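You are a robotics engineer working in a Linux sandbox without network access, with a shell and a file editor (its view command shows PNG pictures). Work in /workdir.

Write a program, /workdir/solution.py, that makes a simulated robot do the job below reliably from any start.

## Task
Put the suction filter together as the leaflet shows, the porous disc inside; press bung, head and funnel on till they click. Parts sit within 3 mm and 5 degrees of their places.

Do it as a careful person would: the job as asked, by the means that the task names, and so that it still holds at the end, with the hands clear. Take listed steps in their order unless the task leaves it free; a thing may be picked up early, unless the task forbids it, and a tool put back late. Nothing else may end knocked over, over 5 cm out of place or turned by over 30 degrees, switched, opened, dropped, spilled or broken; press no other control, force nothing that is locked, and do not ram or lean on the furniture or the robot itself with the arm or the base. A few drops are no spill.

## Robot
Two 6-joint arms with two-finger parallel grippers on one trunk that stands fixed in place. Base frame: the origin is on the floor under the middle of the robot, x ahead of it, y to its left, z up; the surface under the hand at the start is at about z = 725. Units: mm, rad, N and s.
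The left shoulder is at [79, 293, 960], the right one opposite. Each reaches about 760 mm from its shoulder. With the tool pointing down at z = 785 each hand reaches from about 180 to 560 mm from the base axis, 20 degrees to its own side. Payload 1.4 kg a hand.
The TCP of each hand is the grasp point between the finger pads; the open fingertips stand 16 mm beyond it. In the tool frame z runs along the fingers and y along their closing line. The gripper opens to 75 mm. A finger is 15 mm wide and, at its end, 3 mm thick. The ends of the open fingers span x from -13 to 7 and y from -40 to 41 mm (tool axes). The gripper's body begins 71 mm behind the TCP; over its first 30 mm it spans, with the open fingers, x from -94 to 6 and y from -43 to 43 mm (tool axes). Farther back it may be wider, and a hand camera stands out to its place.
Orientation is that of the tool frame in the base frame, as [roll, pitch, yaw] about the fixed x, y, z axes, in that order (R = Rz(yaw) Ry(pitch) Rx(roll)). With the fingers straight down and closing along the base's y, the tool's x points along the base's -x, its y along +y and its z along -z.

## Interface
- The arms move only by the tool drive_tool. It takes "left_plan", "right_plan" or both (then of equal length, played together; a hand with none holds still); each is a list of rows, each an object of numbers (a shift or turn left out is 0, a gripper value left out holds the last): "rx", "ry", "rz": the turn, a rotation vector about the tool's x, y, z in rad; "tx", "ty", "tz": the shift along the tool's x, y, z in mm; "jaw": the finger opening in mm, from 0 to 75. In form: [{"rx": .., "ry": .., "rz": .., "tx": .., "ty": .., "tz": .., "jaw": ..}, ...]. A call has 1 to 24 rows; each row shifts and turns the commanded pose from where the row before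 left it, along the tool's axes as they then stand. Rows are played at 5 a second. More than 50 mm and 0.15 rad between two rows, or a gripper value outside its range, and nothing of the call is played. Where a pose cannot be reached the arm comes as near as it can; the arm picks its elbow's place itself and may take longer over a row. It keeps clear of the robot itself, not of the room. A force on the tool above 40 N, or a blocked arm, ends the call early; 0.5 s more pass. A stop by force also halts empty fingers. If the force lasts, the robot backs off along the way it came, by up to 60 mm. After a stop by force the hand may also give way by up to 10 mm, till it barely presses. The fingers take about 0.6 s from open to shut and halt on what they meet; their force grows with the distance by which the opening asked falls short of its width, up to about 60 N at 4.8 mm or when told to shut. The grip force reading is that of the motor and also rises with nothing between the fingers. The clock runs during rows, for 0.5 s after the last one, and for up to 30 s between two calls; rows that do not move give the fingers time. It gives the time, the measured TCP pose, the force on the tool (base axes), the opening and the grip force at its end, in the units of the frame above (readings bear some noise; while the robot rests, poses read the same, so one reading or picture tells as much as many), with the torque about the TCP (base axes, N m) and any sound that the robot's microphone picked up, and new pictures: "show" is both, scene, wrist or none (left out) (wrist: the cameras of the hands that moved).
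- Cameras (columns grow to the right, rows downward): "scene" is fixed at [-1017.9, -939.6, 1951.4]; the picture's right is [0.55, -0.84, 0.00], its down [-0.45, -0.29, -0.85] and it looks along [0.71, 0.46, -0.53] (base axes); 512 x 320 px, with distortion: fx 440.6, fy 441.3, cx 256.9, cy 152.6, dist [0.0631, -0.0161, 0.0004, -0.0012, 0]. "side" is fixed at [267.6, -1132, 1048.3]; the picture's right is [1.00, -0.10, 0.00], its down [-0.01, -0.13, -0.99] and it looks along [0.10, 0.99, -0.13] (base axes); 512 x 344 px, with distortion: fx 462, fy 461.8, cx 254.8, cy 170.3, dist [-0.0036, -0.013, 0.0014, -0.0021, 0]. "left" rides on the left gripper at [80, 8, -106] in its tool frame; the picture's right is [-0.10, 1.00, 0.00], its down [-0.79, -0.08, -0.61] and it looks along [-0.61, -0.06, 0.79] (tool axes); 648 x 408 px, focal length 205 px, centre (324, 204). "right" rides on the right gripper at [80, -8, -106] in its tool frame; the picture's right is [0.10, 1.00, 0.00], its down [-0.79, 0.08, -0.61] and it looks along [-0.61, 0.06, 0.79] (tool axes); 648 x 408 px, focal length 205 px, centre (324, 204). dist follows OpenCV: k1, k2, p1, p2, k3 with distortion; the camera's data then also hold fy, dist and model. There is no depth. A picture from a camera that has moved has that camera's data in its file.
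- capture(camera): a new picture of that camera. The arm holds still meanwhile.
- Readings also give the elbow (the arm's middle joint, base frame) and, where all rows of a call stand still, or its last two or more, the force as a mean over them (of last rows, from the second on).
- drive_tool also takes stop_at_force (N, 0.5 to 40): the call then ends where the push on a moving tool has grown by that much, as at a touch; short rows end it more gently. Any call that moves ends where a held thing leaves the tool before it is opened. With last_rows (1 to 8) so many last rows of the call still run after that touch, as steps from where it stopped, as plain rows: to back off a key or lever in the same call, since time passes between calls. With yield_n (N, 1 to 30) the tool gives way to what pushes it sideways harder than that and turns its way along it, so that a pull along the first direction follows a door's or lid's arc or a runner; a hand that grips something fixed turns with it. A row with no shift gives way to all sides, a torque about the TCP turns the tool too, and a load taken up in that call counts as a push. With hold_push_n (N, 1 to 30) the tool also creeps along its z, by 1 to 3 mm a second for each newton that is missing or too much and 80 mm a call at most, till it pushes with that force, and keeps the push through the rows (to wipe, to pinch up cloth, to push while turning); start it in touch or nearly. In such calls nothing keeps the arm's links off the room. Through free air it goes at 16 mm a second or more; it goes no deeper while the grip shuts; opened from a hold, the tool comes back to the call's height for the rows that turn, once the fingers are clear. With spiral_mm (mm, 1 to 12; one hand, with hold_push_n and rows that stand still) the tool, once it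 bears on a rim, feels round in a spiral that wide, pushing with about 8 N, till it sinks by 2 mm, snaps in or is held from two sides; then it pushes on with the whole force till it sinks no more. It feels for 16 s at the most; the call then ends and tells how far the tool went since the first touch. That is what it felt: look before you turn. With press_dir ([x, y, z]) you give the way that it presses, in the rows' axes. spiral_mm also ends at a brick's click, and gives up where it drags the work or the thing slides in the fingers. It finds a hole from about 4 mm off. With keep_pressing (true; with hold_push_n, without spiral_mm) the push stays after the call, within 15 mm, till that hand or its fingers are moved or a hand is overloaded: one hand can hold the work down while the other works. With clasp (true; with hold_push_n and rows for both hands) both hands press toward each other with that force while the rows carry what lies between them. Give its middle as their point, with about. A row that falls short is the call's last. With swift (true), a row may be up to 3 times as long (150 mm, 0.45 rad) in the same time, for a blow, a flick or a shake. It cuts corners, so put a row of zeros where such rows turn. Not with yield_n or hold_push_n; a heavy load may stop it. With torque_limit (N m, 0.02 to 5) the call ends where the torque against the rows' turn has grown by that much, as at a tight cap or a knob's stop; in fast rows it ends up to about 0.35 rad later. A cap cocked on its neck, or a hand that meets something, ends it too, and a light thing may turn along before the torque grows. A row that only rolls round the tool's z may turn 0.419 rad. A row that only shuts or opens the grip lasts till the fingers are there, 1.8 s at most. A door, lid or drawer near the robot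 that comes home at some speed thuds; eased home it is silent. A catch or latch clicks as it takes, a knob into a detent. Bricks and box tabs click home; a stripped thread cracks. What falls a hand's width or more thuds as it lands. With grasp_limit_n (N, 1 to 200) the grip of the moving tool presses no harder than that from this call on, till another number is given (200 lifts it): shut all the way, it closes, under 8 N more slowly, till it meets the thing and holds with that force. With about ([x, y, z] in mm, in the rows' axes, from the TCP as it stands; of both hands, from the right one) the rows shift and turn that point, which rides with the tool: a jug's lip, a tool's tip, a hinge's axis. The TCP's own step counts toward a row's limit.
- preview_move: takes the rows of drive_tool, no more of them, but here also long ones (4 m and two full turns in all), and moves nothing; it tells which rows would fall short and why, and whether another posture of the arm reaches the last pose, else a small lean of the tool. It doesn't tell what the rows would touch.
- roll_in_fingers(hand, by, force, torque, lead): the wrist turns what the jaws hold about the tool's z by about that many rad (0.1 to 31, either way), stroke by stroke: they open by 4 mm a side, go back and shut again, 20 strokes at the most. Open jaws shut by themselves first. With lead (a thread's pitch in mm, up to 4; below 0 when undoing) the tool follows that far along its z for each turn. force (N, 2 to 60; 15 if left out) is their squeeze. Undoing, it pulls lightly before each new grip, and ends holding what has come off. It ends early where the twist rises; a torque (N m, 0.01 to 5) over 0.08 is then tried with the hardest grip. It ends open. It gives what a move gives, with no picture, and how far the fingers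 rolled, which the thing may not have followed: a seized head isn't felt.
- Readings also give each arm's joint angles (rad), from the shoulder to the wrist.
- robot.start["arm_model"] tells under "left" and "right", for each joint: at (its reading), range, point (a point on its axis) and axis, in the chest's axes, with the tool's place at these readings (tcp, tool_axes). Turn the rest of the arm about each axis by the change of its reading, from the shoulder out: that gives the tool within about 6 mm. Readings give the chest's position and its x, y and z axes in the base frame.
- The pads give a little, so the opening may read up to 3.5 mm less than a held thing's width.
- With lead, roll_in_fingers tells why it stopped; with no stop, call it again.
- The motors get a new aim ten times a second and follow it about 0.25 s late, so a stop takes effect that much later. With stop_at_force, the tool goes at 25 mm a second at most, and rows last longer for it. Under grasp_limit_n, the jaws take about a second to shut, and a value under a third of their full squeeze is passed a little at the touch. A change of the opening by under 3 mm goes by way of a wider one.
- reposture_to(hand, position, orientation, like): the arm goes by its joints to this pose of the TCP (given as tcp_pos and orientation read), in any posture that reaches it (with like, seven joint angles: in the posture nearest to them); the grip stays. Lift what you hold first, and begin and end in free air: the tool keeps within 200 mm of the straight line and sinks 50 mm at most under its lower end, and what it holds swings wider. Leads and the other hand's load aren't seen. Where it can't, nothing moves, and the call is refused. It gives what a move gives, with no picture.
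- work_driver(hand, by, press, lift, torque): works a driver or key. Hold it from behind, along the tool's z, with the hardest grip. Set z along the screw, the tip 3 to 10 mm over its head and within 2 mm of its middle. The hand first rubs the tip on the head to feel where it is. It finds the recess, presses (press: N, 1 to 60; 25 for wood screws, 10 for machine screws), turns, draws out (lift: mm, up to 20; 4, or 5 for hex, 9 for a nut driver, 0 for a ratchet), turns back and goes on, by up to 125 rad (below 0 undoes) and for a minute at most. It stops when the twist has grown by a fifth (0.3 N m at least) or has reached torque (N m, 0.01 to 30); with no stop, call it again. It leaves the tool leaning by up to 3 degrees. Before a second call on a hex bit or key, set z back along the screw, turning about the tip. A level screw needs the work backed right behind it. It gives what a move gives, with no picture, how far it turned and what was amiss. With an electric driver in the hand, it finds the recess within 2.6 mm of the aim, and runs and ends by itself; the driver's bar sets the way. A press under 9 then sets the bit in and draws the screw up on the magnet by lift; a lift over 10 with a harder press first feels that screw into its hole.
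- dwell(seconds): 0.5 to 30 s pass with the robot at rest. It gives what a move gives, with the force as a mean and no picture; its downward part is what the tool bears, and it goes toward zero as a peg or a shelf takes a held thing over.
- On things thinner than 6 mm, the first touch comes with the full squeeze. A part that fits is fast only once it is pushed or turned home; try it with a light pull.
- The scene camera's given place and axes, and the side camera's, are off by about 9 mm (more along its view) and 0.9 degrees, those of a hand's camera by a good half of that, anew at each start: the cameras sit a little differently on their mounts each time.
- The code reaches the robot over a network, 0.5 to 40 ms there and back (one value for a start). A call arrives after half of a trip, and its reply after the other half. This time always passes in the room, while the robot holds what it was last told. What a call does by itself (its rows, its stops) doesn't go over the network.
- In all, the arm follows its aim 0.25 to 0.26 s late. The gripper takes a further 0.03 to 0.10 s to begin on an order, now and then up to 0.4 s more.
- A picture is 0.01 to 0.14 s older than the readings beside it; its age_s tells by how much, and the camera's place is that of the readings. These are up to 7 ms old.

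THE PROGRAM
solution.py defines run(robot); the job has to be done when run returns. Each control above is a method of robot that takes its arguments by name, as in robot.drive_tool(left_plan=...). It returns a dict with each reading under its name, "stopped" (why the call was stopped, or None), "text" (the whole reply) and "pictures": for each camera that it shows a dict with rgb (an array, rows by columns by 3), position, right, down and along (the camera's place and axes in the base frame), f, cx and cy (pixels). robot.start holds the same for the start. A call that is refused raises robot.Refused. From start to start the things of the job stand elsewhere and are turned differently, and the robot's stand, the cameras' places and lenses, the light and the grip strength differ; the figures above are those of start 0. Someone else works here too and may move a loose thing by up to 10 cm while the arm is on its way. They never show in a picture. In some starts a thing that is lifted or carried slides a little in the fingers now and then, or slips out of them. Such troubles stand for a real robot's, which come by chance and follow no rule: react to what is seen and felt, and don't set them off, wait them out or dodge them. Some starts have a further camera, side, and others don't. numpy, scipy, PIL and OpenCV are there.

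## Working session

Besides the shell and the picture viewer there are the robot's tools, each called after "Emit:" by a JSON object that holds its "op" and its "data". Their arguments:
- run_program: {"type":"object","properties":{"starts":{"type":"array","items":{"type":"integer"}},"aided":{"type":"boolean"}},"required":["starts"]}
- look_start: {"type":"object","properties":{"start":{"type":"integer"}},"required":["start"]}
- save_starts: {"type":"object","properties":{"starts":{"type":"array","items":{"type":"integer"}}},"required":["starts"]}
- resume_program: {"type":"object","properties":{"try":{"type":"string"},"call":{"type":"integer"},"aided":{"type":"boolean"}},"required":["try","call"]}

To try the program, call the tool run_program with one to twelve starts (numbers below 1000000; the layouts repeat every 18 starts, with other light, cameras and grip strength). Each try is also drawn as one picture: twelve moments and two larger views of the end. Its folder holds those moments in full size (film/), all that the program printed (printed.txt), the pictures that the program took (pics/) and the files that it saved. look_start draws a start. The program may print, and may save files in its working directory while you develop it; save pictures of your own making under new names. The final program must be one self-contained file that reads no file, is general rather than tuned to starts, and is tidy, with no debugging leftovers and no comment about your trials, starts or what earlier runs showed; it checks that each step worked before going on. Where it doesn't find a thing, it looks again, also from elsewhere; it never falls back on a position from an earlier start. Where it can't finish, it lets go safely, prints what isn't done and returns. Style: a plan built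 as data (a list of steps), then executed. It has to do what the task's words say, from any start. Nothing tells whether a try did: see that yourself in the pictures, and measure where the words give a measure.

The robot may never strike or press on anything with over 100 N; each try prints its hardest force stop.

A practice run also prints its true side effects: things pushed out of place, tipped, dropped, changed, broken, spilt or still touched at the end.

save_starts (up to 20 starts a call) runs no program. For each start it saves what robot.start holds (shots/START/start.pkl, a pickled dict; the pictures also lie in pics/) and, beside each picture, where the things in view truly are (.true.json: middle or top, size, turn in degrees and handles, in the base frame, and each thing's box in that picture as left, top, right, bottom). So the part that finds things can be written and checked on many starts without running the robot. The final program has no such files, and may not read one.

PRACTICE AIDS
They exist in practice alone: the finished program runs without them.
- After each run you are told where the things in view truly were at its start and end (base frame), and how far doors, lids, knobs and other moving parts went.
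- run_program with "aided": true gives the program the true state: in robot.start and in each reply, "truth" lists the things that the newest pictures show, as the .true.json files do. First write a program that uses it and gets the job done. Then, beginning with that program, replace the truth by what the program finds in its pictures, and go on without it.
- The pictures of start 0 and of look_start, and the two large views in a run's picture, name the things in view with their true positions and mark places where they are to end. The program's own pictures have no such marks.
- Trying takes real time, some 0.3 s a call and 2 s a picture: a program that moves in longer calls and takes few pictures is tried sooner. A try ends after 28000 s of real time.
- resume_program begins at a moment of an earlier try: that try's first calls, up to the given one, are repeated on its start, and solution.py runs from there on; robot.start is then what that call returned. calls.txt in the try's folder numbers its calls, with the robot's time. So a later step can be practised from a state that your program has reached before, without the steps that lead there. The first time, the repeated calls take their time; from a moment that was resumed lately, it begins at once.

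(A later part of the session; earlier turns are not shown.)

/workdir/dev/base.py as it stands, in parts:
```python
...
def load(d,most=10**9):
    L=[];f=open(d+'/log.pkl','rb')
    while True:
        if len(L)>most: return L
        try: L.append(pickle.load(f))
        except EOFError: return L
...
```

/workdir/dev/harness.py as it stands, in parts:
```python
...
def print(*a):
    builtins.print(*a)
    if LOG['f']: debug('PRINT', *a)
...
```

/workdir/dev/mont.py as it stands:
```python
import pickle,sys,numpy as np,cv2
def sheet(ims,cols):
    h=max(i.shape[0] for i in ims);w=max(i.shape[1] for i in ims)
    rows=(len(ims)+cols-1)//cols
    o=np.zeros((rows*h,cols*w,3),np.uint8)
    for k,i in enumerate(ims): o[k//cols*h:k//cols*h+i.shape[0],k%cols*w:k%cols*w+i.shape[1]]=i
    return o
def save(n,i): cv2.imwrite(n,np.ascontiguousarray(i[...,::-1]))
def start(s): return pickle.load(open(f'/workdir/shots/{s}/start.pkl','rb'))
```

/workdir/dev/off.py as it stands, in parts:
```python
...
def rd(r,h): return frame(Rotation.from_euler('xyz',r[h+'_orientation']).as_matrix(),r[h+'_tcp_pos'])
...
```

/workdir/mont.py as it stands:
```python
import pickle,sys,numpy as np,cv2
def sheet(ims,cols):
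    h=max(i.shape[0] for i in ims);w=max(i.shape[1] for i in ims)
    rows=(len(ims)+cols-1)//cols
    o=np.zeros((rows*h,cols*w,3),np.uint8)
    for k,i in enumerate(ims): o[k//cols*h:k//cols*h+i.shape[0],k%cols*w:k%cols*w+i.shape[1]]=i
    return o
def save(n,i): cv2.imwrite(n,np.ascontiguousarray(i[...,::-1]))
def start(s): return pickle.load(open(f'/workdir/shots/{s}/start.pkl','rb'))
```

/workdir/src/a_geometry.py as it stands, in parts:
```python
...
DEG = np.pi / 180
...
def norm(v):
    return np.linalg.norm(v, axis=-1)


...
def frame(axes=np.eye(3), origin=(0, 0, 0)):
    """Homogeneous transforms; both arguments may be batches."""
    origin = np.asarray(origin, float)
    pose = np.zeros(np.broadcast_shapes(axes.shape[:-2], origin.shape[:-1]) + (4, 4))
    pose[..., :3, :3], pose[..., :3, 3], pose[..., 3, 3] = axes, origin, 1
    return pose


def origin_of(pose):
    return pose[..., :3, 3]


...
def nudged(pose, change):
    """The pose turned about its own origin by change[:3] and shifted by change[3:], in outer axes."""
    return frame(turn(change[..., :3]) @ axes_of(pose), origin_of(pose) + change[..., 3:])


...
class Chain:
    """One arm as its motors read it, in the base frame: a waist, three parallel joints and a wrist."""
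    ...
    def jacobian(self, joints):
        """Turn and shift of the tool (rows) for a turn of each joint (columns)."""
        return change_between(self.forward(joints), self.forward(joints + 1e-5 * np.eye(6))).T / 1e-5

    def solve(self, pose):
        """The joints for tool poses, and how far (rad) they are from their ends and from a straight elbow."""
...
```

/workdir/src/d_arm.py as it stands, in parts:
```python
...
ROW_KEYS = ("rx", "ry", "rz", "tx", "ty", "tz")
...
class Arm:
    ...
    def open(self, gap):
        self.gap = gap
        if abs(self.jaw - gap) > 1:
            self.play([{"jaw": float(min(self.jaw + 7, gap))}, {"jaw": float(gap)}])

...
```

View /workdir/runs/017_start13/film.png

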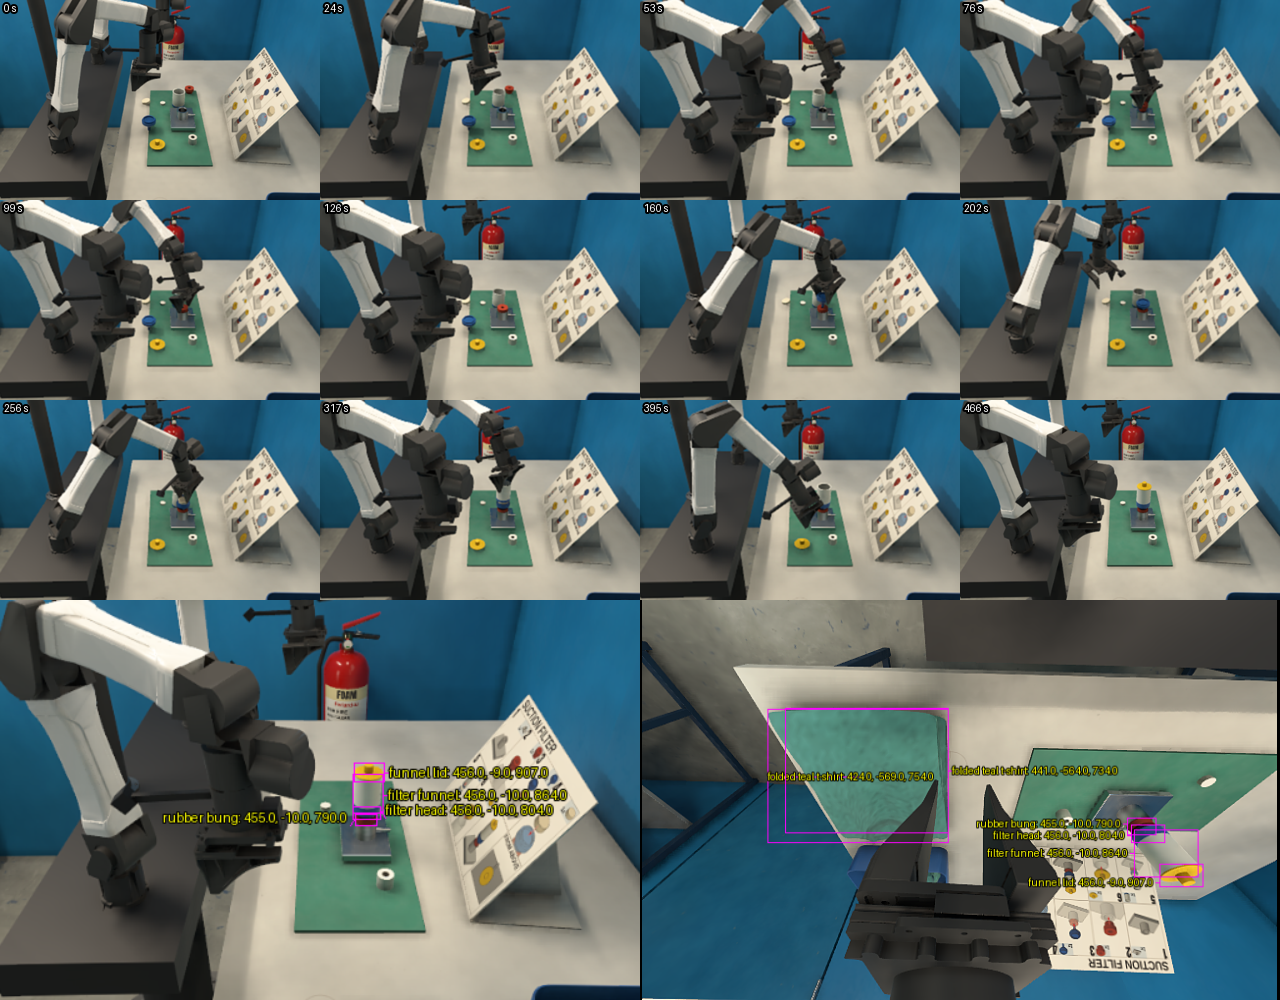

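```bash
cd /workdir && grep -v '\]    \|check\|route\|refit\|held [01]' runs/017_start16/out.txt | cut -c1-130 | sed -n '18,400p' | grep -v 'detected\|found' | awk 'NR>28' | head -170; ls runs
```

```text
[80 137s]   push 2 [0.21 0.36 3.14] [0.04 0.02 1.35] [-0.05, 0.02, -0.02]
[81 138s]   push 0 [0.72 0.14 0.01] [-0.67 -0.06  1.28] [0.01, 0.05, -0.07]
[82 140s]   push -2 [ 0.91  0.43 -0.96] [-0.19 -0.04  2.04] [0.0, 0.04, 0.01]
[83 141s]   push -4 [ 0.91  0.73 -1.77] [-0.96 -0.38  4.08] [0.0, 0.07, -0.02]
[84 142s] TEXT heard: snap
[84 142s]   push -6 [ 0.32  0.53 -2.98] [-1.91 -0.53  5.73] [-0.02, 0.01, -0.06]
[85 144s] pushed -2.4 eased [-3.93 -2.15  4.44] ['snap']
[86 146s] STEP put the head into the bung 1
[86 146s] move head 1 lean 30.0 grasp 12 costs 1.6 5.2 6.8 direct [16.24  6.81]
[100 168s] gripped 54.2 56 49.3 [-0.12  0.06  0.83]
[102 171s] held head [-153.02 -243.92   46.35] tilt 0.4 [-0.33 -0.24] true [-151. -244.   46.] tilt 1 @102
[105 177s] held head [ 22.88   4.82 127.6 ] tilt 0.5 [-0.48 -0.23] true [ 23.   5. 127.] tilt 1 @105
[105 177s] base bung [25.32  0.4  64.99] tilt 0.0 [-0. -0.] true [25.  0. 65.] tilt 0 @105
[109 185s] held head [ 23.82   0.11 115.43] tilt 0.5 [0.46 0.13] true [ 24.   1. 114.] tilt 0 @109
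[109 185s] base bung [25.52 -0.18 64.98] tilt 0.0 [ 0. -0.] true [25.  0. 65.] tilt 0 @109
[113 192s] held head [ 25.88   0.12 110.32] tilt 0.2 [0.21 0.1 ] true [ 27.   1. 109.] tilt 0 @113
[113 192s] base bung [25.47  0.19 64.94] tilt 0.0 [0. 0.] true [25.  0. 65.] tilt 0 @113
[118 201s]   push 27.1 [-1.02  0.37 27.56] [0.63 0.21 1.01] [-0.02, 0.06, 0.01]
[119 202s]   push 25.1 [-0.42  0.06 27.26] [-0.68 -0.4   0.59] [-0.07, 0.07, 0.01]
[120 204s]   push 23.1 [-0.71 -0.26 24.86] [-0.34 -0.11  0.98] [-0.04, 0.04, -0.01]
[121 205s]   push 21.1 [-0.3  -0.27 22.53] [-1.11 -0.56  0.62] [-0.02, 0.03, 0.02]
[122 207s]   push 16.1 [-0.08 -0.5  18.08] [-1.68 -1.19  1.29] [-0.04, 0.09, 0.02]
[123 208s]   push 11.1 [-0.39 -0.22 13.93] [-2.02 -0.74  2.9 ] [-0.02, 0.03, -0.02]
[124 210s]   push 6.1 [-0.68  0.48  9.88] [-1.24 -0.77  4.84] [-0.03, 0.05, -0.01]
[125 212s]   push 4.1 [-0.68  0.27  8.89] [-1.57 -0.98  6.76] [-0.03, 0.08, 0.01]
[126 213s]   push 2.1 [-0.87  0.16  7.69] [-2.42 -1.    8.66] [-0.05, 0.05, -0.01]
[127 214s]   push 0.1 [-1.07  0.77  6.88] [-3.71 -2.05 11.28] [-0.04, 0.02, 0.03]
[128 216s]   push -1.9 [-0.47  0.46  6.27] [-7.62 -3.89 12.37] [-0.07, 0.01, 0.03]
[129 218s] pushed 7.9 eased [-4.96 -1.98  2.78] ['snap']
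[132 222s] placed 0.81 [0.47 0.82 8.05] head [25.94  1.   87.8 ] tilt 0.3 [-0.27  0.12] true [26.  0. 87.] tilt 0 @132
[132 222s] STEP press the head on till it clicks 1
[136 226s] base head [25.62  0.9  88.03] tilt 0.0 [-0.  0.] true [26.  0. 87.] tilt 0 @136
[140 234s] base head [25.94 -0.29 88.04] tilt 0.0 [ 0. -0.] true [26.  0. 87.] tilt 0 @140
[145 244s]   push 2 [-1.45 -0.25  1.29] [2.02 1.28 0.51] [-0.03, 0.04, -0.04]
[146 245s]   push 0 [-1.65 -0.25 -0.32] [0.98 0.16 3.2 ] [0.03, 0.0, 0.01]
[147 246s]   push -2 [-1.74 -0.05 -0.55] [-1.42 -0.92  2.33] [-0.07, 0.02, 0.0]
[148 248s]   push -4 [-1.65 -0.56 -0.99] [0.77 0.19 6.91] [-0.05, 0.04, 0.01]
[149 249s]   push -6 [-1.54 -0.48 -1.87] [ 0.   -0.14  8.46] [0.01, 0.06, 0.0]
[150 250s]   push -8 [-1.64 -0.07 -2.31] [-3.35 -1.85  8.1 ] [-0.02, 0.04, 0.01]
[151 252s]   push -10 [-1.55  0.63 -2.99] [-3.01 -1.25 10.03] [-0.03, 0.07, -0.01]
[152 253s]   push -12 [-0.66  0.82 -3.87] [-6.27 -3.33 11.01] [-0.02, 0.07, 0.02]
[153 254s]   push -14 [-0.16  1.21 -4.76] [-4.07 -2.08 11.58] [-0.02, 0.05, -0.05]
[154 256s]   push -16 [-0.37  1.51 -5.94] [-3.96 -1.98 15.13] [-0.01, 0.06, 0.0]
[155 257s]   push -18 [ 0.14  1.4  -7.05] [-5.34 -2.62 15.5 ] [0.03, 0.04, -0.01]
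[156 258s]   push -20 [ 0.14  1.7  -8.26] [-6.77 -3.27 16.44] [0.0, 0.01, 0.05]
[157 260s]   push -22 [ 0.24  0.98 -9.26] [-5.49 -2.85 17.8 ] [0.0, 0.06, 0.02]
[158 261s]   push -24 [  0.45   1.07 -10.67] [-7.37 -3.73 18.36] [0.02, 0.05, -0.03]
[159 262s] TEXT heard: snap
[159 262s]   push -26 [  0.05   1.27 -11.87] [-5.82 -3.22 20.27] [0.03, -0.02, -0.02]
[160 265s] pushed -9.3 eased [-4.56 -2.13 -0.03] ['snap', 'snap']
[161 267s] STEP lay the disc into the head 1
[161 267s] move disc 1 lean 35.0 grasp 13 costs 3.3 6.1 9.5 direct [12.27  9.46]
[177 292s] gripped 38.5 40 22.3 [-0.44  0.26  1.46]
[179 295s] held disc [-134.7   156.75   24.05] tilt 13.7 [-13.54  -0.2 ] true [-134.  155.   24.] tilt 13 @179
[182 300s] held disc [ 20.21   1.92 132.71] tilt 0.4 [0.3  0.24] true [ 20.   1. 132.] tilt 1 @182
[182 300s] base head [27.26  2.72 79.87] tilt 0.0 [0. 0.] true [25.  1. 80.] tilt 3 @182
[186 308s] held disc [ 26.4    4.67 124.08] tilt 0.1 [0.   0.11] true [ 26.   5. 123.] tilt 1 @186
[186 308s] base head [27.39  1.7  80.45] tilt 0.0 [0. 0.] true [25.  1. 80.] tilt 3 @186
[189 313s] held disc [ 27.33   1.95 116.76] tilt 0.7 [0.56 0.49] true [ 27.   3. 116.] tilt 1 @189
[189 313s] base head [27.15  1.47 80.7 ] tilt 0.0 [0. 0.] true [25.  1. 80.] tilt 3 @189
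[194 322s]   push 5.5 [0.03 0.09 5.95] [1.92 0.99 0.18] [-0.04, 0.05, -0.01]
[195 324s]   push 3.5 [-0.16 -0.52  4.74] [-0.14  0.24  0.54] [-0.01, 0.04, -0.01]
[196 325s]   push 1.5 [0.22 0.28 4.77] [0.21 0.37 0.7 ] [0.0, 0.02, 0.0]
[197 326s]   push -0.5 [ 0.71 -0.04  3.7 ] [-1.52 -0.53  3.02] [-0.03, -0.01, 0.01]
[198 328s] pushed 4.1 eased [-2.55 -0.77  0.64] ['snap', 'snap']
[200 331s] held disc [ 29.34   2.89 119.05] tilt 0.3 [0.03 0.26] true [ 30.   3. 118.] tilt 1 @200
[200 331s] base head [27.14  2.09 80.69] tilt 0.0 [0. 0.] true [25.  1. 80.] tilt 3 @200
[203 336s]   push 5.5 [-1.22 -0.65  5.16] [2.35 1.01 0.01] [0.0, 0.05, -0.03]
[204 338s]   push 3.5 [-1.01 -0.45  4.26] [1.79 1.17 0.5 ] [-0.06, 0.04, -0.01]
[205 339s]   push 1.5 [-0.71 -0.26  2.97] [1.07 0.33 0.99] [-0.07, 0.06, 0.0]
[206 340s] TEXT heard: pop
[206 340s]   push -0.5 [-0.93  0.25  1.81] [-0.01 -0.13  1.39] [-0.04, 0.04, 0.0]
[207 342s] TEXT heard: snap
[207 342s]   push -2.5 [-0.72 -0.27  0.4 ] [0.59 0.2  1.48] [-0.02, 0.04, -0.01]
[208 343s]   push -4.5 [-0.42 -0.18 -0.09] [-0.35 -0.4   4.62] [-0.02, 0.0, 0.04]
[209 345s] pushed 0.5 eased [-4.17 -1.93 -0.05] ['snap', 'snap', 'pop', 'snap']
[212 349s] placed 0.63 [ 0.21  0.58 -0.28] disc [ 27.35   2.67 108.11] tilt 1.8 [1.45 1.01] true [ 27.   2. 108.] tilt 3 @212
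[212 349s] STEP put the funnel on the head 1
[212 349s] move funnel 0 lean 45.0 grasp 15 costs 1.8 7.9 9.7 direct [ 9.67 13.84]
[227 374s] gripped 54.9 56 50.1 [-1.67  0.58  1.38]
[229 377s] held funnel [ 27.26 192.85  61.97] tilt 0.8 [ 0.11 -0.77] true [ 28. 194.  61.] tilt 1 @229
[232 382s] held funnel [ 27.84   4.56 167.56] tilt 0.7 [ 0.39 -0.57] true [ 28.   5. 167.] tilt 1 @232
[232 382s] base head [26.96  0.17 79.74] tilt 0.0 [0. 0.] true [25.  1. 80.] tilt 3 @232
[237 392s] held funnel [ 29.72  -1.34 159.31] tilt 0.3 [-0.09 -0.27] true [ 31.  -1. 158.] tilt 0 @237
[237 392s] base head [26.75 -0.26 79.96] tilt 0.0 [0. 0.] true [25.  1. 80.] tilt 3 @237
[241 399s] held funnel [ 26.91  -0.02 148.08] tilt 0.8 [ 0.59 -0.58] true [ 28.   0. 147.] tilt 1 @241
[241 399s] base head [27.02 -0.11 79.99] tilt 0.0 [0. 0.] true [25.  1. 80.] tilt 3 @241
[246 408s]   push 5.5 [ 0.51 -0.97  6.73] [-0.51  0.42  2.55] [0.14, 0.14, 0.03]
[247 409s]   push 3.5 [ 0.23 -1.56  5.41] [-0.89  0.5   6.13] [0.16, 0.27, -0.03]
[248 411s]   push 1.5 [ 0.85 -2.46  4.85] [-0.31  0.4   8.67] [0.09, 0.13, -0.06]
[249 412s]   push -0.5 [ 1.36 -2.56  4.52] [-0.9   0.82  7.53] [0.23, 0.32, -0.02]
[250 413s]   push -2.5 [ 1.67 -2.75  3.81] [-1.93  1.65 10.02] [0.31, 0.4, -0.02]
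[251 415s] TEXT heard: pop
[251 415s]   push -4.5 [ 2.3  -3.35  3.46] [-1.83  1.71 11.33] [0.28, 0.34, -0.01]
[252 416s]   push -6.5 [ 3.   -3.25  2.75] [-3.08  2.52 11.82] [0.33, 0.32, 0.0]
[253 418s] TEXT heard: snap
[253 418s] pushed 4.2 eased [-2.88  2.68  2.64] ['snap', 'snap', 'pop', 'snap', 'pop', 'snap']
[255 421s] held funnel [ 27.67  -2.64 153.31] tilt 0.5 [-0.12  0.46] true [ 29.  -3. 151.] tilt 2 @255
[255 421s] base head [25.98 -0.69 79.77] tilt 0.0 [ 0. -0.] true [25.  0. 79.] tilt 0 @255
[260 431s]   push 5.5 [0.16 1.23 2.85] [ 2.71 -1.72  1.69] [0.05, 0.04, 0.01]
[261 432s]   push 3.5 [0.36 1.43 2.65] [ 1.71 -0.79  1.19] [0.02, 0.04, 0.04]
[262 434s] TEXT heard: snap, pop
[262 434s]   push 1.5 [0.79 0.84 1.31] [ 2.35 -1.48  3.48] [0.02, 0.06, -0.01]
[263 435s]   push -0.5 [0.69 0.95 0.62] [ 0.43 -0.36  5.25] [0.11, 0.13, 0.01]
[264 436s]   push -2.5 [0.6  0.86 0.1 ] [-0.31  0.29  7.7 ] [0.12, 0.22, 0.0]
[265 438s]   push -4.5 [ 0.61  0.66 -0.3 ] [-0.98  1.22  9.38] [0.17, 0.27, 0.0]
[266 439s]   push -6.5 [ 0.82  0.67 -0.81] [-4.93  3.95  8.67] [0.26, 0.28, 0.05]
[267 440s]   push -8.5 [ 0.43  0.08 -1.33] [-3.47  3.04 11.49] [0.22, 0.28, 0.0]
[268 442s]   push -10.5 [ 1.02  0.68 -1.92] [-4.62  3.61 12.97] [0.27, 0.36, 0.02]
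[269 444s] pushed -0.3 eased [-5.26  3.94  2.03] ['snap', 'snap', 'pop', 'snap', 'pop', 'snap', 'snap', 'pop']
[272 448s] placed 0.82 [ 1.26 -1.07  0.59] funnel [ 27.24  -1.76 139.96] tilt 4.3 [ 3.09 -3.04] true [ 27.  -2. 139.] tilt 2 @272
[272 448s] STEP press the funnel on till it clicks 1
[278 460s] base funnel [ 27.18  -1.84 139.69] tilt 0.0 [ 0. -0.] true [ 27.  -2. 139.] tilt 2 @278
[283 469s] base funnel [ 27.13  -1.67 139.66] tilt 0.0 [ 0. -0.] true [ 27.  -2. 139.] tilt 2 @283
[286 475s] TEXT heard: snap
[288 478s]   push 2 [1.85 1.73 6.5 ] [-0.5  -0.1   0.86] [-0.01, 0.01, -0.04]
[289 480s]   push 0 [0.41 0.31 3.54] [0.   0.2  1.12] [-0.01, 0.05, -0.01]
[290 481s]   push -2 [-0.36  0.51  0.5 ] [0.64 0.2  1.19] [-0.05, 0.01, -0.04]
[291 482s] TEXT heard: pop
[291 482s]   push -4 [ 1.62  2.87 -0.41] [2.46 1.32 3.91] [0.05, 0.04, 0.0]
[292 484s]   push -6 [ 2.01  2.86 -0.7 ] [-0.13  0.24  2.01] [0.01, -0.01, 0.01]
[293 485s]   push -8 [ 2.52  3.25 -1.4 ] [0.18 0.44 4.08] [0.02, 0.04, -0.04]
[294 486s] TEXT heard: snap
[294 486s]   push -10 [ 4.66  6.03 -1.98] [0.95 1.09 4.81] [0.04, 0.02, 0.0]
[295 488s] TEXT heard: pop
[295 488s]   push -12 [ 6.05  6.91 -2.53] [0.53 0.58 5.52] [0.06, 0.06, -0.01]
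[296 489s]   push -14 [ 7.03  7.2  -3.09] [-0.51  0.72  6.11] [0.05, 0.05, -0.01]
[297 490s] TEXT heard: pop
[297 490s]   push -16 [  3.64   4.9  -10.14] [-0.25  0.15  1.26] [0.04, 0.04, -0.01]
[298 492s] TEXT heard: snap
[298 492s]   push -18 [  2.67   4.41 -12.28] [-0.59  0.12  1.58] [0.0, 0.02, -0.04]
[299 493s]   push -20 [  1.31   3.81 -15.05] [-0.11  0.35  1.66] [0.0, 0.02, -0.02]
[300 494s]   push -22 [  0.53   3.21 -17.18] [0.31 0.48 2.03] [0.0, 0.04, -0.02]
[301 496s]   push -24 [ -0.62   2.29 -20.65] [-0.69 -0.11  1.15] [0.03, 0.05, 0.01]
[302 497s]   push -26 [ -0.51   2.28 -22.35] [-0.99 -0.3   0.97] [-0.01, 0.02, 0.04]
[303 499s] pushed -22.1 eased [-0.62  0.01  0.6 ] ['snap', 'snap', 'pop', 'snap', 'pop', 'snap', 'snap', 'pop', 'snap', 'pop', 'sn
[304 501s] PRINT Could not press the funnel on till it clicks this time: the funnel has not clicked.
[304 501s] STEP press the funnel on till it clicks 2
[307 503s] base funnel [ 28.56  -0.13 140.92] tilt 0.0 [ 0. -0.] true [ 29.   0. 141.] tilt 3 @307
[312 513s] base funnel [ 28.28  -0.91 141.54] tilt 0.0 [ 0. -0.] true [ 29.   0. 141.] tilt 3 @312
[317 522s]   push 2 [-0.66 -0.34  1.67] [1.19 0.92 1.  ] [0.03, 0.05, -0.05]
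[318 524s]   push 0 [ 0.03 -0.15  0.3 ] [1.03 0.32 1.31] [0.02, 0.06, -0.02]
[319 525s]   push -2 [ 1.2   0.84 -0.14] [0.27 0.4  1.91] [0.02, 0.07, -0.01]
[320 526s] TEXT heard: snap
[320 526s]   push -4 [ 2.49  1.12 -1.79] [0.74 0.12 2.96] [0.04, 0.08, 0.01]
[321 528s] pushed -1.5 eased [-3.9  -1.81  0.82] ['snap', 'snap', 'pop', 'snap', 'pop', 'snap', 'snap', 'pop', 'snap', 'pop', 'sna
[322 530s] STEP put the lid on the funnel 1
[322 530s] move lid 1 lean 40.0 grasp 14 costs 2.1 6.8 8.9 direct [11.99  8.92]
[337 554s] gripped 16.8 17.4 20.7 [-0.64 -0.56  1.86]
[339 557s] held lid [-139.97  -24.83   31.75] tilt 1.6 [-1.46 -0.57] true [-140.  -25.   33.] tilt 1 @339
[342 563s] held lid [ 23.15   2.29 214.86] tilt 0.8 [0.61 0.44] true [ 22.   1. 215.] tilt 1 @342
[342 563s] base funnel [ 28.52  -0.08 139.62] tilt 0.0 [ 0. -0.] true [ 29.   0. 140.] tilt 3 @342
[345 568s] held lid [ 28.35   0.9  203.12] tilt 0.4 [-0.38 -0.06] true [ 27.   1. 204.] tilt 0 @345
[345 568s] base funnel [ 28.45  -0.75 139.86] tilt 0.0 [ 0. -0.] true [ 29.   0. 140.] tilt 3 @345
[350 577s] held lid [ 28.18  -1.6  191.58] tilt 1.0 [0.95 0.27] true [ 27.  -2. 192.] tilt 1 @350
[350 577s] base funnel [ 28.35  -0.48 139.93] tilt 0.0 [ 0. -0.] true [ 29.   0. 140.] tilt 3 @350
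[355 586s]   push 7.5 [-0.5   0.07  6.99] [3.15 1.46 0.74] [0.02, 0.06, 0.01]
[356 588s]   push 5.5 [-0.2  -0.14  5.99] [2.78 1.29 0.39] [0.0, 0.03, -0.04]
[357 589s]   push 3.5 [0.2  0.96 4.1 ] [2.23 1.65 1.39] [-0.04, 0.02, -0.01]
[358 590s]   push 1.5 [-0.2   0.85  2.3 ] [1.8  1.29 1.12] [0.0, 0.04, 0.01]
[359 592s]   push -0.5 [0.02 0.64 0.5 ] [-0.68 -0.08  0.14] [0.0, 0.07, 0.0]
[360 593s]   push -2.5 [ 0.29  1.34 -0.27] [0.63 0.08 2.9 ] [0.01, 0.14, 0.05]
[361 595s]   push -4.5 [ 1.94  2.31 -1.17] [2.   0.62 4.69] [0.02, 0.13, 0.01]
[362 597s] pushed -0.6 eased [-2.32 -0.76 -0.64] ['snap', 'snap', 'pop', 'snap', 'pop', 'snap', 'snap', 'pop', 'snap', 'pop', 'sna
[365 601s] placed 0.80 [ 1.92  0.4  -0.66] lid [ 30.26  -0.08 182.67] tilt 2.4 [2.37 0.11] true [ 30.   0. 183.] tilt 2 @365
[365 601s] STEP take the hands away 1
[367 605s] PRINT The suction filter is put together.
[367 605s] cpu 22.566917702999998
002_start0
003_start0
003_start11
003_start3
004_start11
004_start13
004_start14
004_start3
006_start14
006_start3
007_start3
008_start0
008_start1
008_start10
008_start12
008_start15
008_start2
008_start4
008_start5
008_start6
008_start7
008_start8
008_start9
009_start13
010_start13
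011_start13
012_start13
013_start13
014_start13
015_start0
015_start1
015_start13
015_start4
016_start0
016_start1
016_start13
016_start4
017_start13
017_start16
```

```bash
cd /workdir/dev && cat trk.py base.py; cat ../runs/*/out.txt | grep -o 'heard: .*' | sort | uniq -c; python - <<'E'
import pickle
f=open('/workdir/runs/017_start16/log.pkl','rb')
for i in range(160):
    n,k,r=pickle.load(f)
print(n,k); print({a:b for a,b in r.items() if a not in('pictures','truth','text')})
E
```

```text
from off import *
L=load('../runs/'+sys.argv[1],int(sys.argv[4])); h=sys.argv[2]; st=L[0][2]; ch=Chain(st['arm_model'][h],st['chest position']); cmd=rd(st,h); pq=ch.solve(cmd)[0]
for i,(n,k,r) in enumerate(L):
    if n!='drive_tool' or h+'_plan' not in k: continue
    c0=cmd
    for row in k[h+'_plan']: cmd=cmd@nudged(frame(),np.array([row.get(a,0.) for a in ROW_KEYS]))
    q=ch.solve(cmd)[0]; qr=ch.solve(rd(r,h))[0]
    if int(sys.argv[3])<=i<=int(sys.argv[4]): print(i,len(k[h+'_plan']),'d',(origin_of(cmd)-origin_of(c0)).round(1),'e',(origin_of(rd(r,h))-origin_of(cmd)).round(1),'dq',((q-pq)/DEG).round(2),'eq',((qr-q)/DEG).round(2),np.round(r[h+'_wrist_force']))
    pq=q
import numpy as np, pickle, os, sys, time
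from scipy.spatial.transform import Rotation as Rot
DOWN=np.diag([-1.,1,-1])
def Rz(a): return Rot.from_euler('z',a,degrees=True).as_matrix()
def Ry(a): return Rot.from_euler('y',a,degrees=True).as_matrix()
def Rx(a): return Rot.from_euler('x',a,degrees=True).as_matrix()
def rv(w): return Rot.from_rotvec(w).as_matrix()
def lg(R): return Rot.from_matrix(R).as_rotvec()
def pose(r,h): return np.array(r[h+'_tcp_pos']),Rot.from_euler('xyz',r[h+'_orientation']).as_matrix()
J=[0,1,3,4,5,6]
class Kin:
    def __init__(s,start,h):
        m=start['arm_model'][h]; c=np.array(start['chest position'])
        s.at=np.array(m['at'])[J]; s.rng=np.array(m['range'])[J]; s.pt=np.array(m['point'])[J]+c
        s.ax=np.array(m['axis'])[J]; s.ax/=np.linalg.norm(s.ax,axis=1)[:,None]
        s.tcp=np.array(m['tcp'])+c; s.R=Rot.from_matrix(np.array(m['tool_axes']).T).as_matrix()
    def fk(s,q,jac=False):
        R=np.eye(3);t=np.zeros(3);A=[];P=[]
        for i in range(6):
            A.append(R@s.ax[i]);P.append(R@s.pt[i]+t)
            Ri=rv(s.ax[i]*(q[i]-s.at[i])); t=t+R@(s.pt[i]-Ri@s.pt[i]); R=R@Ri
        p=R@s.tcp+t
        if jac:
            A=np.array(A);P=np.array(P)
            return p,R@s.R,np.vstack([np.cross(A,p-P).T,A.T]),P,A
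        return p,R@s.R
    def ik(s,p,R,q=None):
        q=s.at.copy() if q is None else q.copy()
        for _ in range(60):
            a,B,Jm,_,_=s.fk(q,True)
            e=np.r_[p-a,200*lg(R@B.T)]; Jm=Jm.copy(); Jm[3:]*=200
            if np.linalg.norm(e)<.05: break
            d=np.linalg.solve(Jm.T@Jm+25*np.eye(6),Jm.T@e); d*=min(1,.4/np.abs(d).max())
            q=np.clip(q+d,s.rng[:,0]+.05,s.rng[:,1]-.05)
        return q,np.linalg.norm(e)
def rows(p0,R0,p1,R1,step=30,turn=.12,jaw=None):
    w=Rot.from_matrix(R0.T@R1).as_rotvec()
    n=max(1,int(np.ceil(max(np.linalg.norm(p1-p0)/step,np.linalg.norm(w)/turn))))
    out=[];R=R0
    for i in range(n):
        t=R.T@(p1-p0)/n
        out.append(dict(tx=t[0],ty=t[1],tz=t[2],rx=w[0]/n,ry=w[1]/n,rz=w[2]/n))
        if jaw is not None: out[-1]['jaw']=jaw
        R=R@Rot.from_rotvec(w/n).as_matrix()
    return out
class Rec:
    def __init__(s,robot): s.r=robot; s.start=robot.start; s.Refused=robot.Refused; s.f=open('log.pkl','wb'); s.put('start',{},s.start)
    def put(s,n,k,r): pickle.dump((n,k,r),s.f); s.f.flush()
    def __getattr__(s,n):
        def f(**k):
            r=getattr(s.r,n)(**k); s.put(n,k,r); return r
        return f
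def load(d,most=10**9):
    L=[];f=open(d+'/log.pkl','rb')
    while True:
        if len(L)>most: return L
        try: L.append(pickle.load(f))
        except EOFError: return L
class Bot:
    def __init__(s,robot):
        s.robot=Rec(robot); s.r=robot.start; s.cmd={h:pose(s.r,h) for h in ('left','right')}; s.k={h:Kin(s.r,h) for h in s.cmd}
    def go(s,h,p,R,show=False,still=2,**k):
        p=np.array(p,float)
        q,e=s.k[h].ik(p,R)
        if e>1: print('unreachable',h,p,q.round(2)); return False
        rs=rows(*s.cmd[h],p,R,**k)+[{'tx':0}]*still
        for i in range(0,len(rs),24):
            s.r=r=s.robot.drive_tool(**{h+'_plan':rs[i:i+24]},**({'show':'wrist'} if show and i+24>=len(rs) else {}))
        s.cmd[h]=(p,R)
        a,Q=pose(r,h)
        print(h,r['time'],p,(a-p).round(1),np.degrees(lg(Q@R.T)).round(2),np.degrees(np.array(r[h+'_joint angles'])[J]-q).round(2),r[h+'_wrist_force'],r['stopped'])
        return True
    188 heard: pop
    200 heard: snap
      1 heard: snap, pop
      1 heard: snap, snap
      2 heard: thud
drive_tool {'right_plan': [{'rx': 3.545131353233952e-07, 'ry': -3.345717569526712e-05, 'rz': -1.7519401584074577e-06, 'tx': 0.9142132378630095, 'ty': -0.07722638012387506, 'tz': 1.7639746497105762}, {'rx': -6.93375301289196e-18, 'ry': -7.056553732512318e-18, 'rz': -3.337158918397325e-17, 'tx': 1.1368683772161603e-13, 'ty': -5.684341886080802e-14, 'tz': 1.1368683772161603e-13}, {'tx': 0.0}, {'tx': 0.0}]}
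{'stopped': None, 'time': 262.5, 'left_tcp_pos': [281.4, 446.5, 981.2], 'left_orientation': [3.114, 0.089, 3.121], 'left_wrist_force': [-0.4, -0.3, -0.8], 'left_mean force': [-0.16, -0.11, -0.14], 'left_ft_torque': [0.01, -0.01, 0.0], 'left_grip_width': 74.9, 'left_grip_force': 0.1, 'left_joint angles': [-0.513, 0.031, 0.0, 1.777, 1.241, 1.55, -0.532], 'left_elbow': [84.9, 313.8, 1224.1], 'right_tcp_pos': [555.5, -64.8, 835.8], 'right_orientation': [3.093, 0.482, -2.716], 'right_wrist_force': [-6.7, -3.2, 19.6], 'right_mean force': [-5.82, -3.22, 20.27], 'right_ft_torque': [0.03, -0.02, -0.02], 'right_grip_width': 21.3, 'right_grip_force': 0.1, 'right_joint angles': [0.428, 0.915, 0.0, 1.103, 0.642, 1.524, 0.002], 'right_elbow': [268.9, -205.0, 1120.9], "right joints allow a turn about the tool's z of": [2.094, -2.094], 'chest position': [-0.5, 0.0, 960.1], 'chest axes': [[1.0, 0.0, 0.0006], [0.0, 1.0, 0.0001], [-0.0006, -0.0001, 1.0]], 'heard': 'snap'}
```

```bash
cd /workdir/dev && cat off.py && cat > stiff.py <<'E'
from off import *
import pickle
def it(d):
    f=open(d+'/log.pkl','rb')
    while True:
        try: yield pickle.load(f)
        except EOFError: return
for run in sys.argv[1:]:
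  D={'left':[],'right':[]}; cmd={}; ch={}
  for i,(n,k,r) in enumerate(it('../runs/'+run)):
    if i==0:
        for h in D: ch[h]=Chain(r['arm_model'][h],r['chest position']); cmd[h]=rd(r,h)
    if n!='drive_tool': continue
    for h in D:
        if h+'_plan' not in k: continue
        for row in k[h+'_plan']: cmd[h]=cmd[h]@nudged(frame(),np.array([row.get(a,0.) for a in ROW_KEYS]))
        if r['stopped']: cmd[h]=rd(r,h); continue
        if h+'_mean force' not in r: continue
        q=ch[h].solve(cmd[h])[0]; qr=ch[h].solve(rd(r,h))[0]
        Jm=ch[h].jacobian(qr); w=np.r_[np.array(r[h+'_ft_torque'])*1000,r[h+'_mean force']]
        D[h].append(np.r_[i,(qr-q)/DEG,Jm.T@w/1000,w[5]])
        if norm(origin_of(cmd[h])-origin_of(rd(r,h)))>9 and len(k[h+'_plan'])>8 and abs(w[5])<5: cmd[h]=rd(r,h)
  for h in D:
    A=np.array(D[h]); np.save(f'/tmp/st_{run}_{h}.npy',A)
    print(run,h,len(A))
    for j in range(6):
        x,y=A[:,7+j],A[:,1+j]; p=np.polyfit(x,y,1); print('  joint',j,'deg/Nm',p.round(3),'res',np.std(y-np.polyval(p,x)).round(3),'tau range',x.min().round(2),x.max().round(2),'dq range',y.min().round(2),y.max().round(2))
E
python stiff.py 017_start13 017_start16
cat > pl.py <<'E'
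import numpy as np,cv2,sys
W=300;im=np.full((2*W,6*W//1,3),255,np.uint8)
for r,run in enumerate(sys.argv[1:3]):
  for h,c in (('left',(255,0,0)),('right',(0,0,255))):
    A=np.load(f'/tmp/st_{run}_{h}.npy')
    for j in range(6):
        sx=[2,10,10,2,1,1][j]; sy=2.5
        cv2.line(im,(j*W+W//2,r*W),(j*W+W//2,r*W+W),(200,200,200));cv2.line(im,(j*W,r*W+W//2),(j*W+W,r*W+W//2),(200,200,200));cv2.rectangle(im,(j*W,r*W),(j*W+W,r*W+W),(0,0,0))
        for a in A: cv2.circle(im,(int(j*W+W/2+np.clip(a[7+j]/sx,-1,1)*W/2),int(r*W+W/2-np.clip(a[1+j]/sy,-1,1)*W/2)),2 if a[13]>4 else 1,c,-1)
cv2.imwrite('/workdir/v/a.png',im)
E
python pl.py 017_start13 017_start16
```

```text
import os; os.environ['OMP_NUM_THREADS']='1'; os.environ['OPENBLAS_NUM_THREADS']='1'
import glob,pickle,json,time,sys
from mont import *
from base import load
for f in sorted(glob.glob('/workdir/src/*.py')): exec(compile(open(f).read(),f,'exec'))
np.set_printoptions(suppress=True,linewidth=200,precision=2)
def rd(r,h): return frame(Rotation.from_euler('xyz',r[h+'_orientation']).as_matrix(),r[h+'_tcp_pos'])
def camof(p): return frame(turn(rotvec_of(np.array([p['right'],p['down'],p['along']]).T)),p['position'])
def calibrate(L,nm=6,verbose=False):
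    st=L[0][2]; V={'left':[],'right':[]}; nom={h:inverse(rd(st,h))@camof(st['pictures'][h]) for h in V}
    for i,(n,k,r) in enumerate(L):
        for h in V:
            if h in r['pictures'] and h+'_tcp_pos' in r:
                v=View(r['pictures'][h],frame(axes_of(camof(r['pictures'][h])@inverse(nom[h])),r[h+'_tcp_pos']),r[h+'_grip_width'],1 if h=='left' else -1); v.i=i; v.h=h; v.truth=r.get('truth'); V[h].append(v)
    for h in V: V[h][0].camera=V[h][0].read@nom[h]
    board=find_board([V[h][0] for h in V]); C={}
    for h in V:
        m=fit_mount(V[h][:nm],nom[h]); c=C[h]=Calibration(Chain(st['arm_model'][h],st['chest position'])); c.base=inverse(board)
        for v in V[h]:
            v.set_mount(m); g,cov=c.predict(v.read,m); v.sighting=sight_board(v,g,cov)
            if v.sighting: c.learn(v.read,m,v.sighting)
            v.first=g
        for v in V[h]:
            g=c.predict(v.read,m)[0]; v.camera=blend_sighting(g,c.JITTER,v.sighting)
            if verbose: print(h,v.i,v.sighting is not None,change_between(v.first,v.camera)/np.r_[[DEG]*3,1,1,1],change_between(g,v.camera)/np.r_[[DEG]*3,1,1,1])
    return V,C,board
def draw(v,items,size=300,half=50):
    c=items[0][0].middle(items[0][1]); u=v.project(c); w=half*v.focal/max(40,dot(c-origin_of(v.camera),axis_of(v.camera))); s=size/2/w
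    A=np.array([[-s,0,size/2+s*u[0]],[0,-s,size/2+s*u[1]]]); im=cv2.warpAffine(np.clip(v.rgb,0,255).astype(np.uint8),A,(size,size),flags=cv2.INTER_CUBIC)
    for k,(sh,p) in enumerate(items):
        o=Outline(v,sh,p,[x for j,x in enumerate(items) if j!=k])
        for q in o.pixels@A[:,:2].T+A[:,2]: cv2.circle(im,tuple((q*16).round().astype(int)),12,[(0,255,0),(255,0,255),(0,255,255)][min(k,2)],-1,cv2.LINE_AA,4)
    return im
NAMES={'bung':'rubber bung','head':'filter head','disc':'porous disc','funnel':'filter funnel','lid':'funnel lid','foot':'suction foot'}
def revive(v):
    w=View(dict(f=v.focal,cx=v.centre[0]+.5,cy=v.centre[1]+.5,rgb=v.raw),v.read,v.jaw,v.side); w.set_mount(v.mount); w.camera=v.camera; w.i=v.i; w.h=v.h; w.sighting=v.sighting
    return w
def tpos(T,name):
    b=T['filter set board']['centre']; return np.array(T[NAMES[name]]['centre'])-[b[0],b[1],725]
VERBOSE=[0]
def debug(*a):
    if VERBOSE[0]: print(*a)
def debug_draw(*a): pass
def debug_truth(*a): pass
def truth_of(L):
    T={}
    for n,k,r in L:
        for t in r.get('truth') or []: T.setdefault(t['name'],t)
    return T
017_start13 left 93
  joint 0 deg/Nm [0.19 0.15] res 0.125 tau range -0.24 0.46 dq range -0.24 0.43
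  joint 1 deg/Nm [0.1 0. ] res 0.292 tau range -6.87 0.88 dq range -0.77 0.71
  joint 2 deg/Nm [ 0.18 -0.47] res 0.465 tau range -3.25 1.42 dq range -1.39 0.5
  joint 3 deg/Nm [-0.    0.83] res 0.61 tau range -0.98 1.15 dq range -0.53 2.77
  joint 4 deg/Nm [0.85 0.04] res 0.313 tau range -0.13 0.12 dq range -0.57 0.73
  joint 5 deg/Nm [3.04 0.15] res 0.246 tau range -0.11 0.08 dq range -0.54 0.88
017_start13 right 158
  joint 0 deg/Nm [ 0.7  -0.27] res 0.264 tau range -0.27 0.35 dq range -1.12 0.14
  joint 1 deg/Nm [ 0.15 -0.22] res 0.478 tau range -5.12 0.89 dq range -1.3 2.02
  joint 2 deg/Nm [0.18 0.2 ] res 0.492 tau range -2.56 1.49 dq range -1.57 1.68
  joint 3 deg/Nm [-0.22  0.16] res 0.753 tau range -1.05 1.15 dq range -2.37 1.64
  joint 4 deg/Nm [ 1.95 -0.14] res 0.392 tau range -0.13 0.16 dq range -1.24 0.67
  joint 5 deg/Nm [ 4.22 -0.41] res 0.332 tau range -0.14 0.13 dq range -1.31 0.71
017_start16 left 63
  joint 0 deg/Nm [ 0.15 -0.02] res 0.133 tau range -0.38 0.25 dq range -0.34 0.24
  joint 1 deg/Nm [0.05 0.17] res 0.299 tau range -6.82 1.18 dq range -0.71 0.84
  joint 2 deg/Nm [ 0.26 -0.48] res 0.505 tau range -3.45 1.51 dq range -1.59 0.76
  joint 3 deg/Nm [-0.43  0.67] res 0.567 tau range -1.0 1.15 dq range -0.54 1.81
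  joint 4 deg/Nm [ 1.38 -0.07] res 0.235 tau range -0.11 0.1 dq range -0.62 0.78
  joint 5 deg/Nm [ 5.58 -0.09] res 0.258 tau range -0.11 0.07 dq range -0.75 0.82
017_start16 right 279
  joint 0 deg/Nm [-0.26  0.39] res 0.19 tau range -0.34 0.47 dq range -0.24 0.93
  joint 1 deg/Nm [ 0.18 -0.44] res 0.371 tau range -9.92 1.0 dq range -2.1 0.78
  joint 2 deg/Nm [-0.07  1.02] res 0.732 tau range -4.61 1.46 dq range -0.23 3.09
  joint 3 deg/Nm [-0.11 -0.27] res 0.717 tau range -1.3 1.18 dq range -2.11 1.71
  joint 4 deg/Nm [1.66 0.23] res 0.269 tau range -0.26 0.22 dq range -0.71 0.88
  joint 5 deg/Nm [0.65 0.35] res 0.224 tau range -0.14 0.1 dq range -0.55 1.19
```

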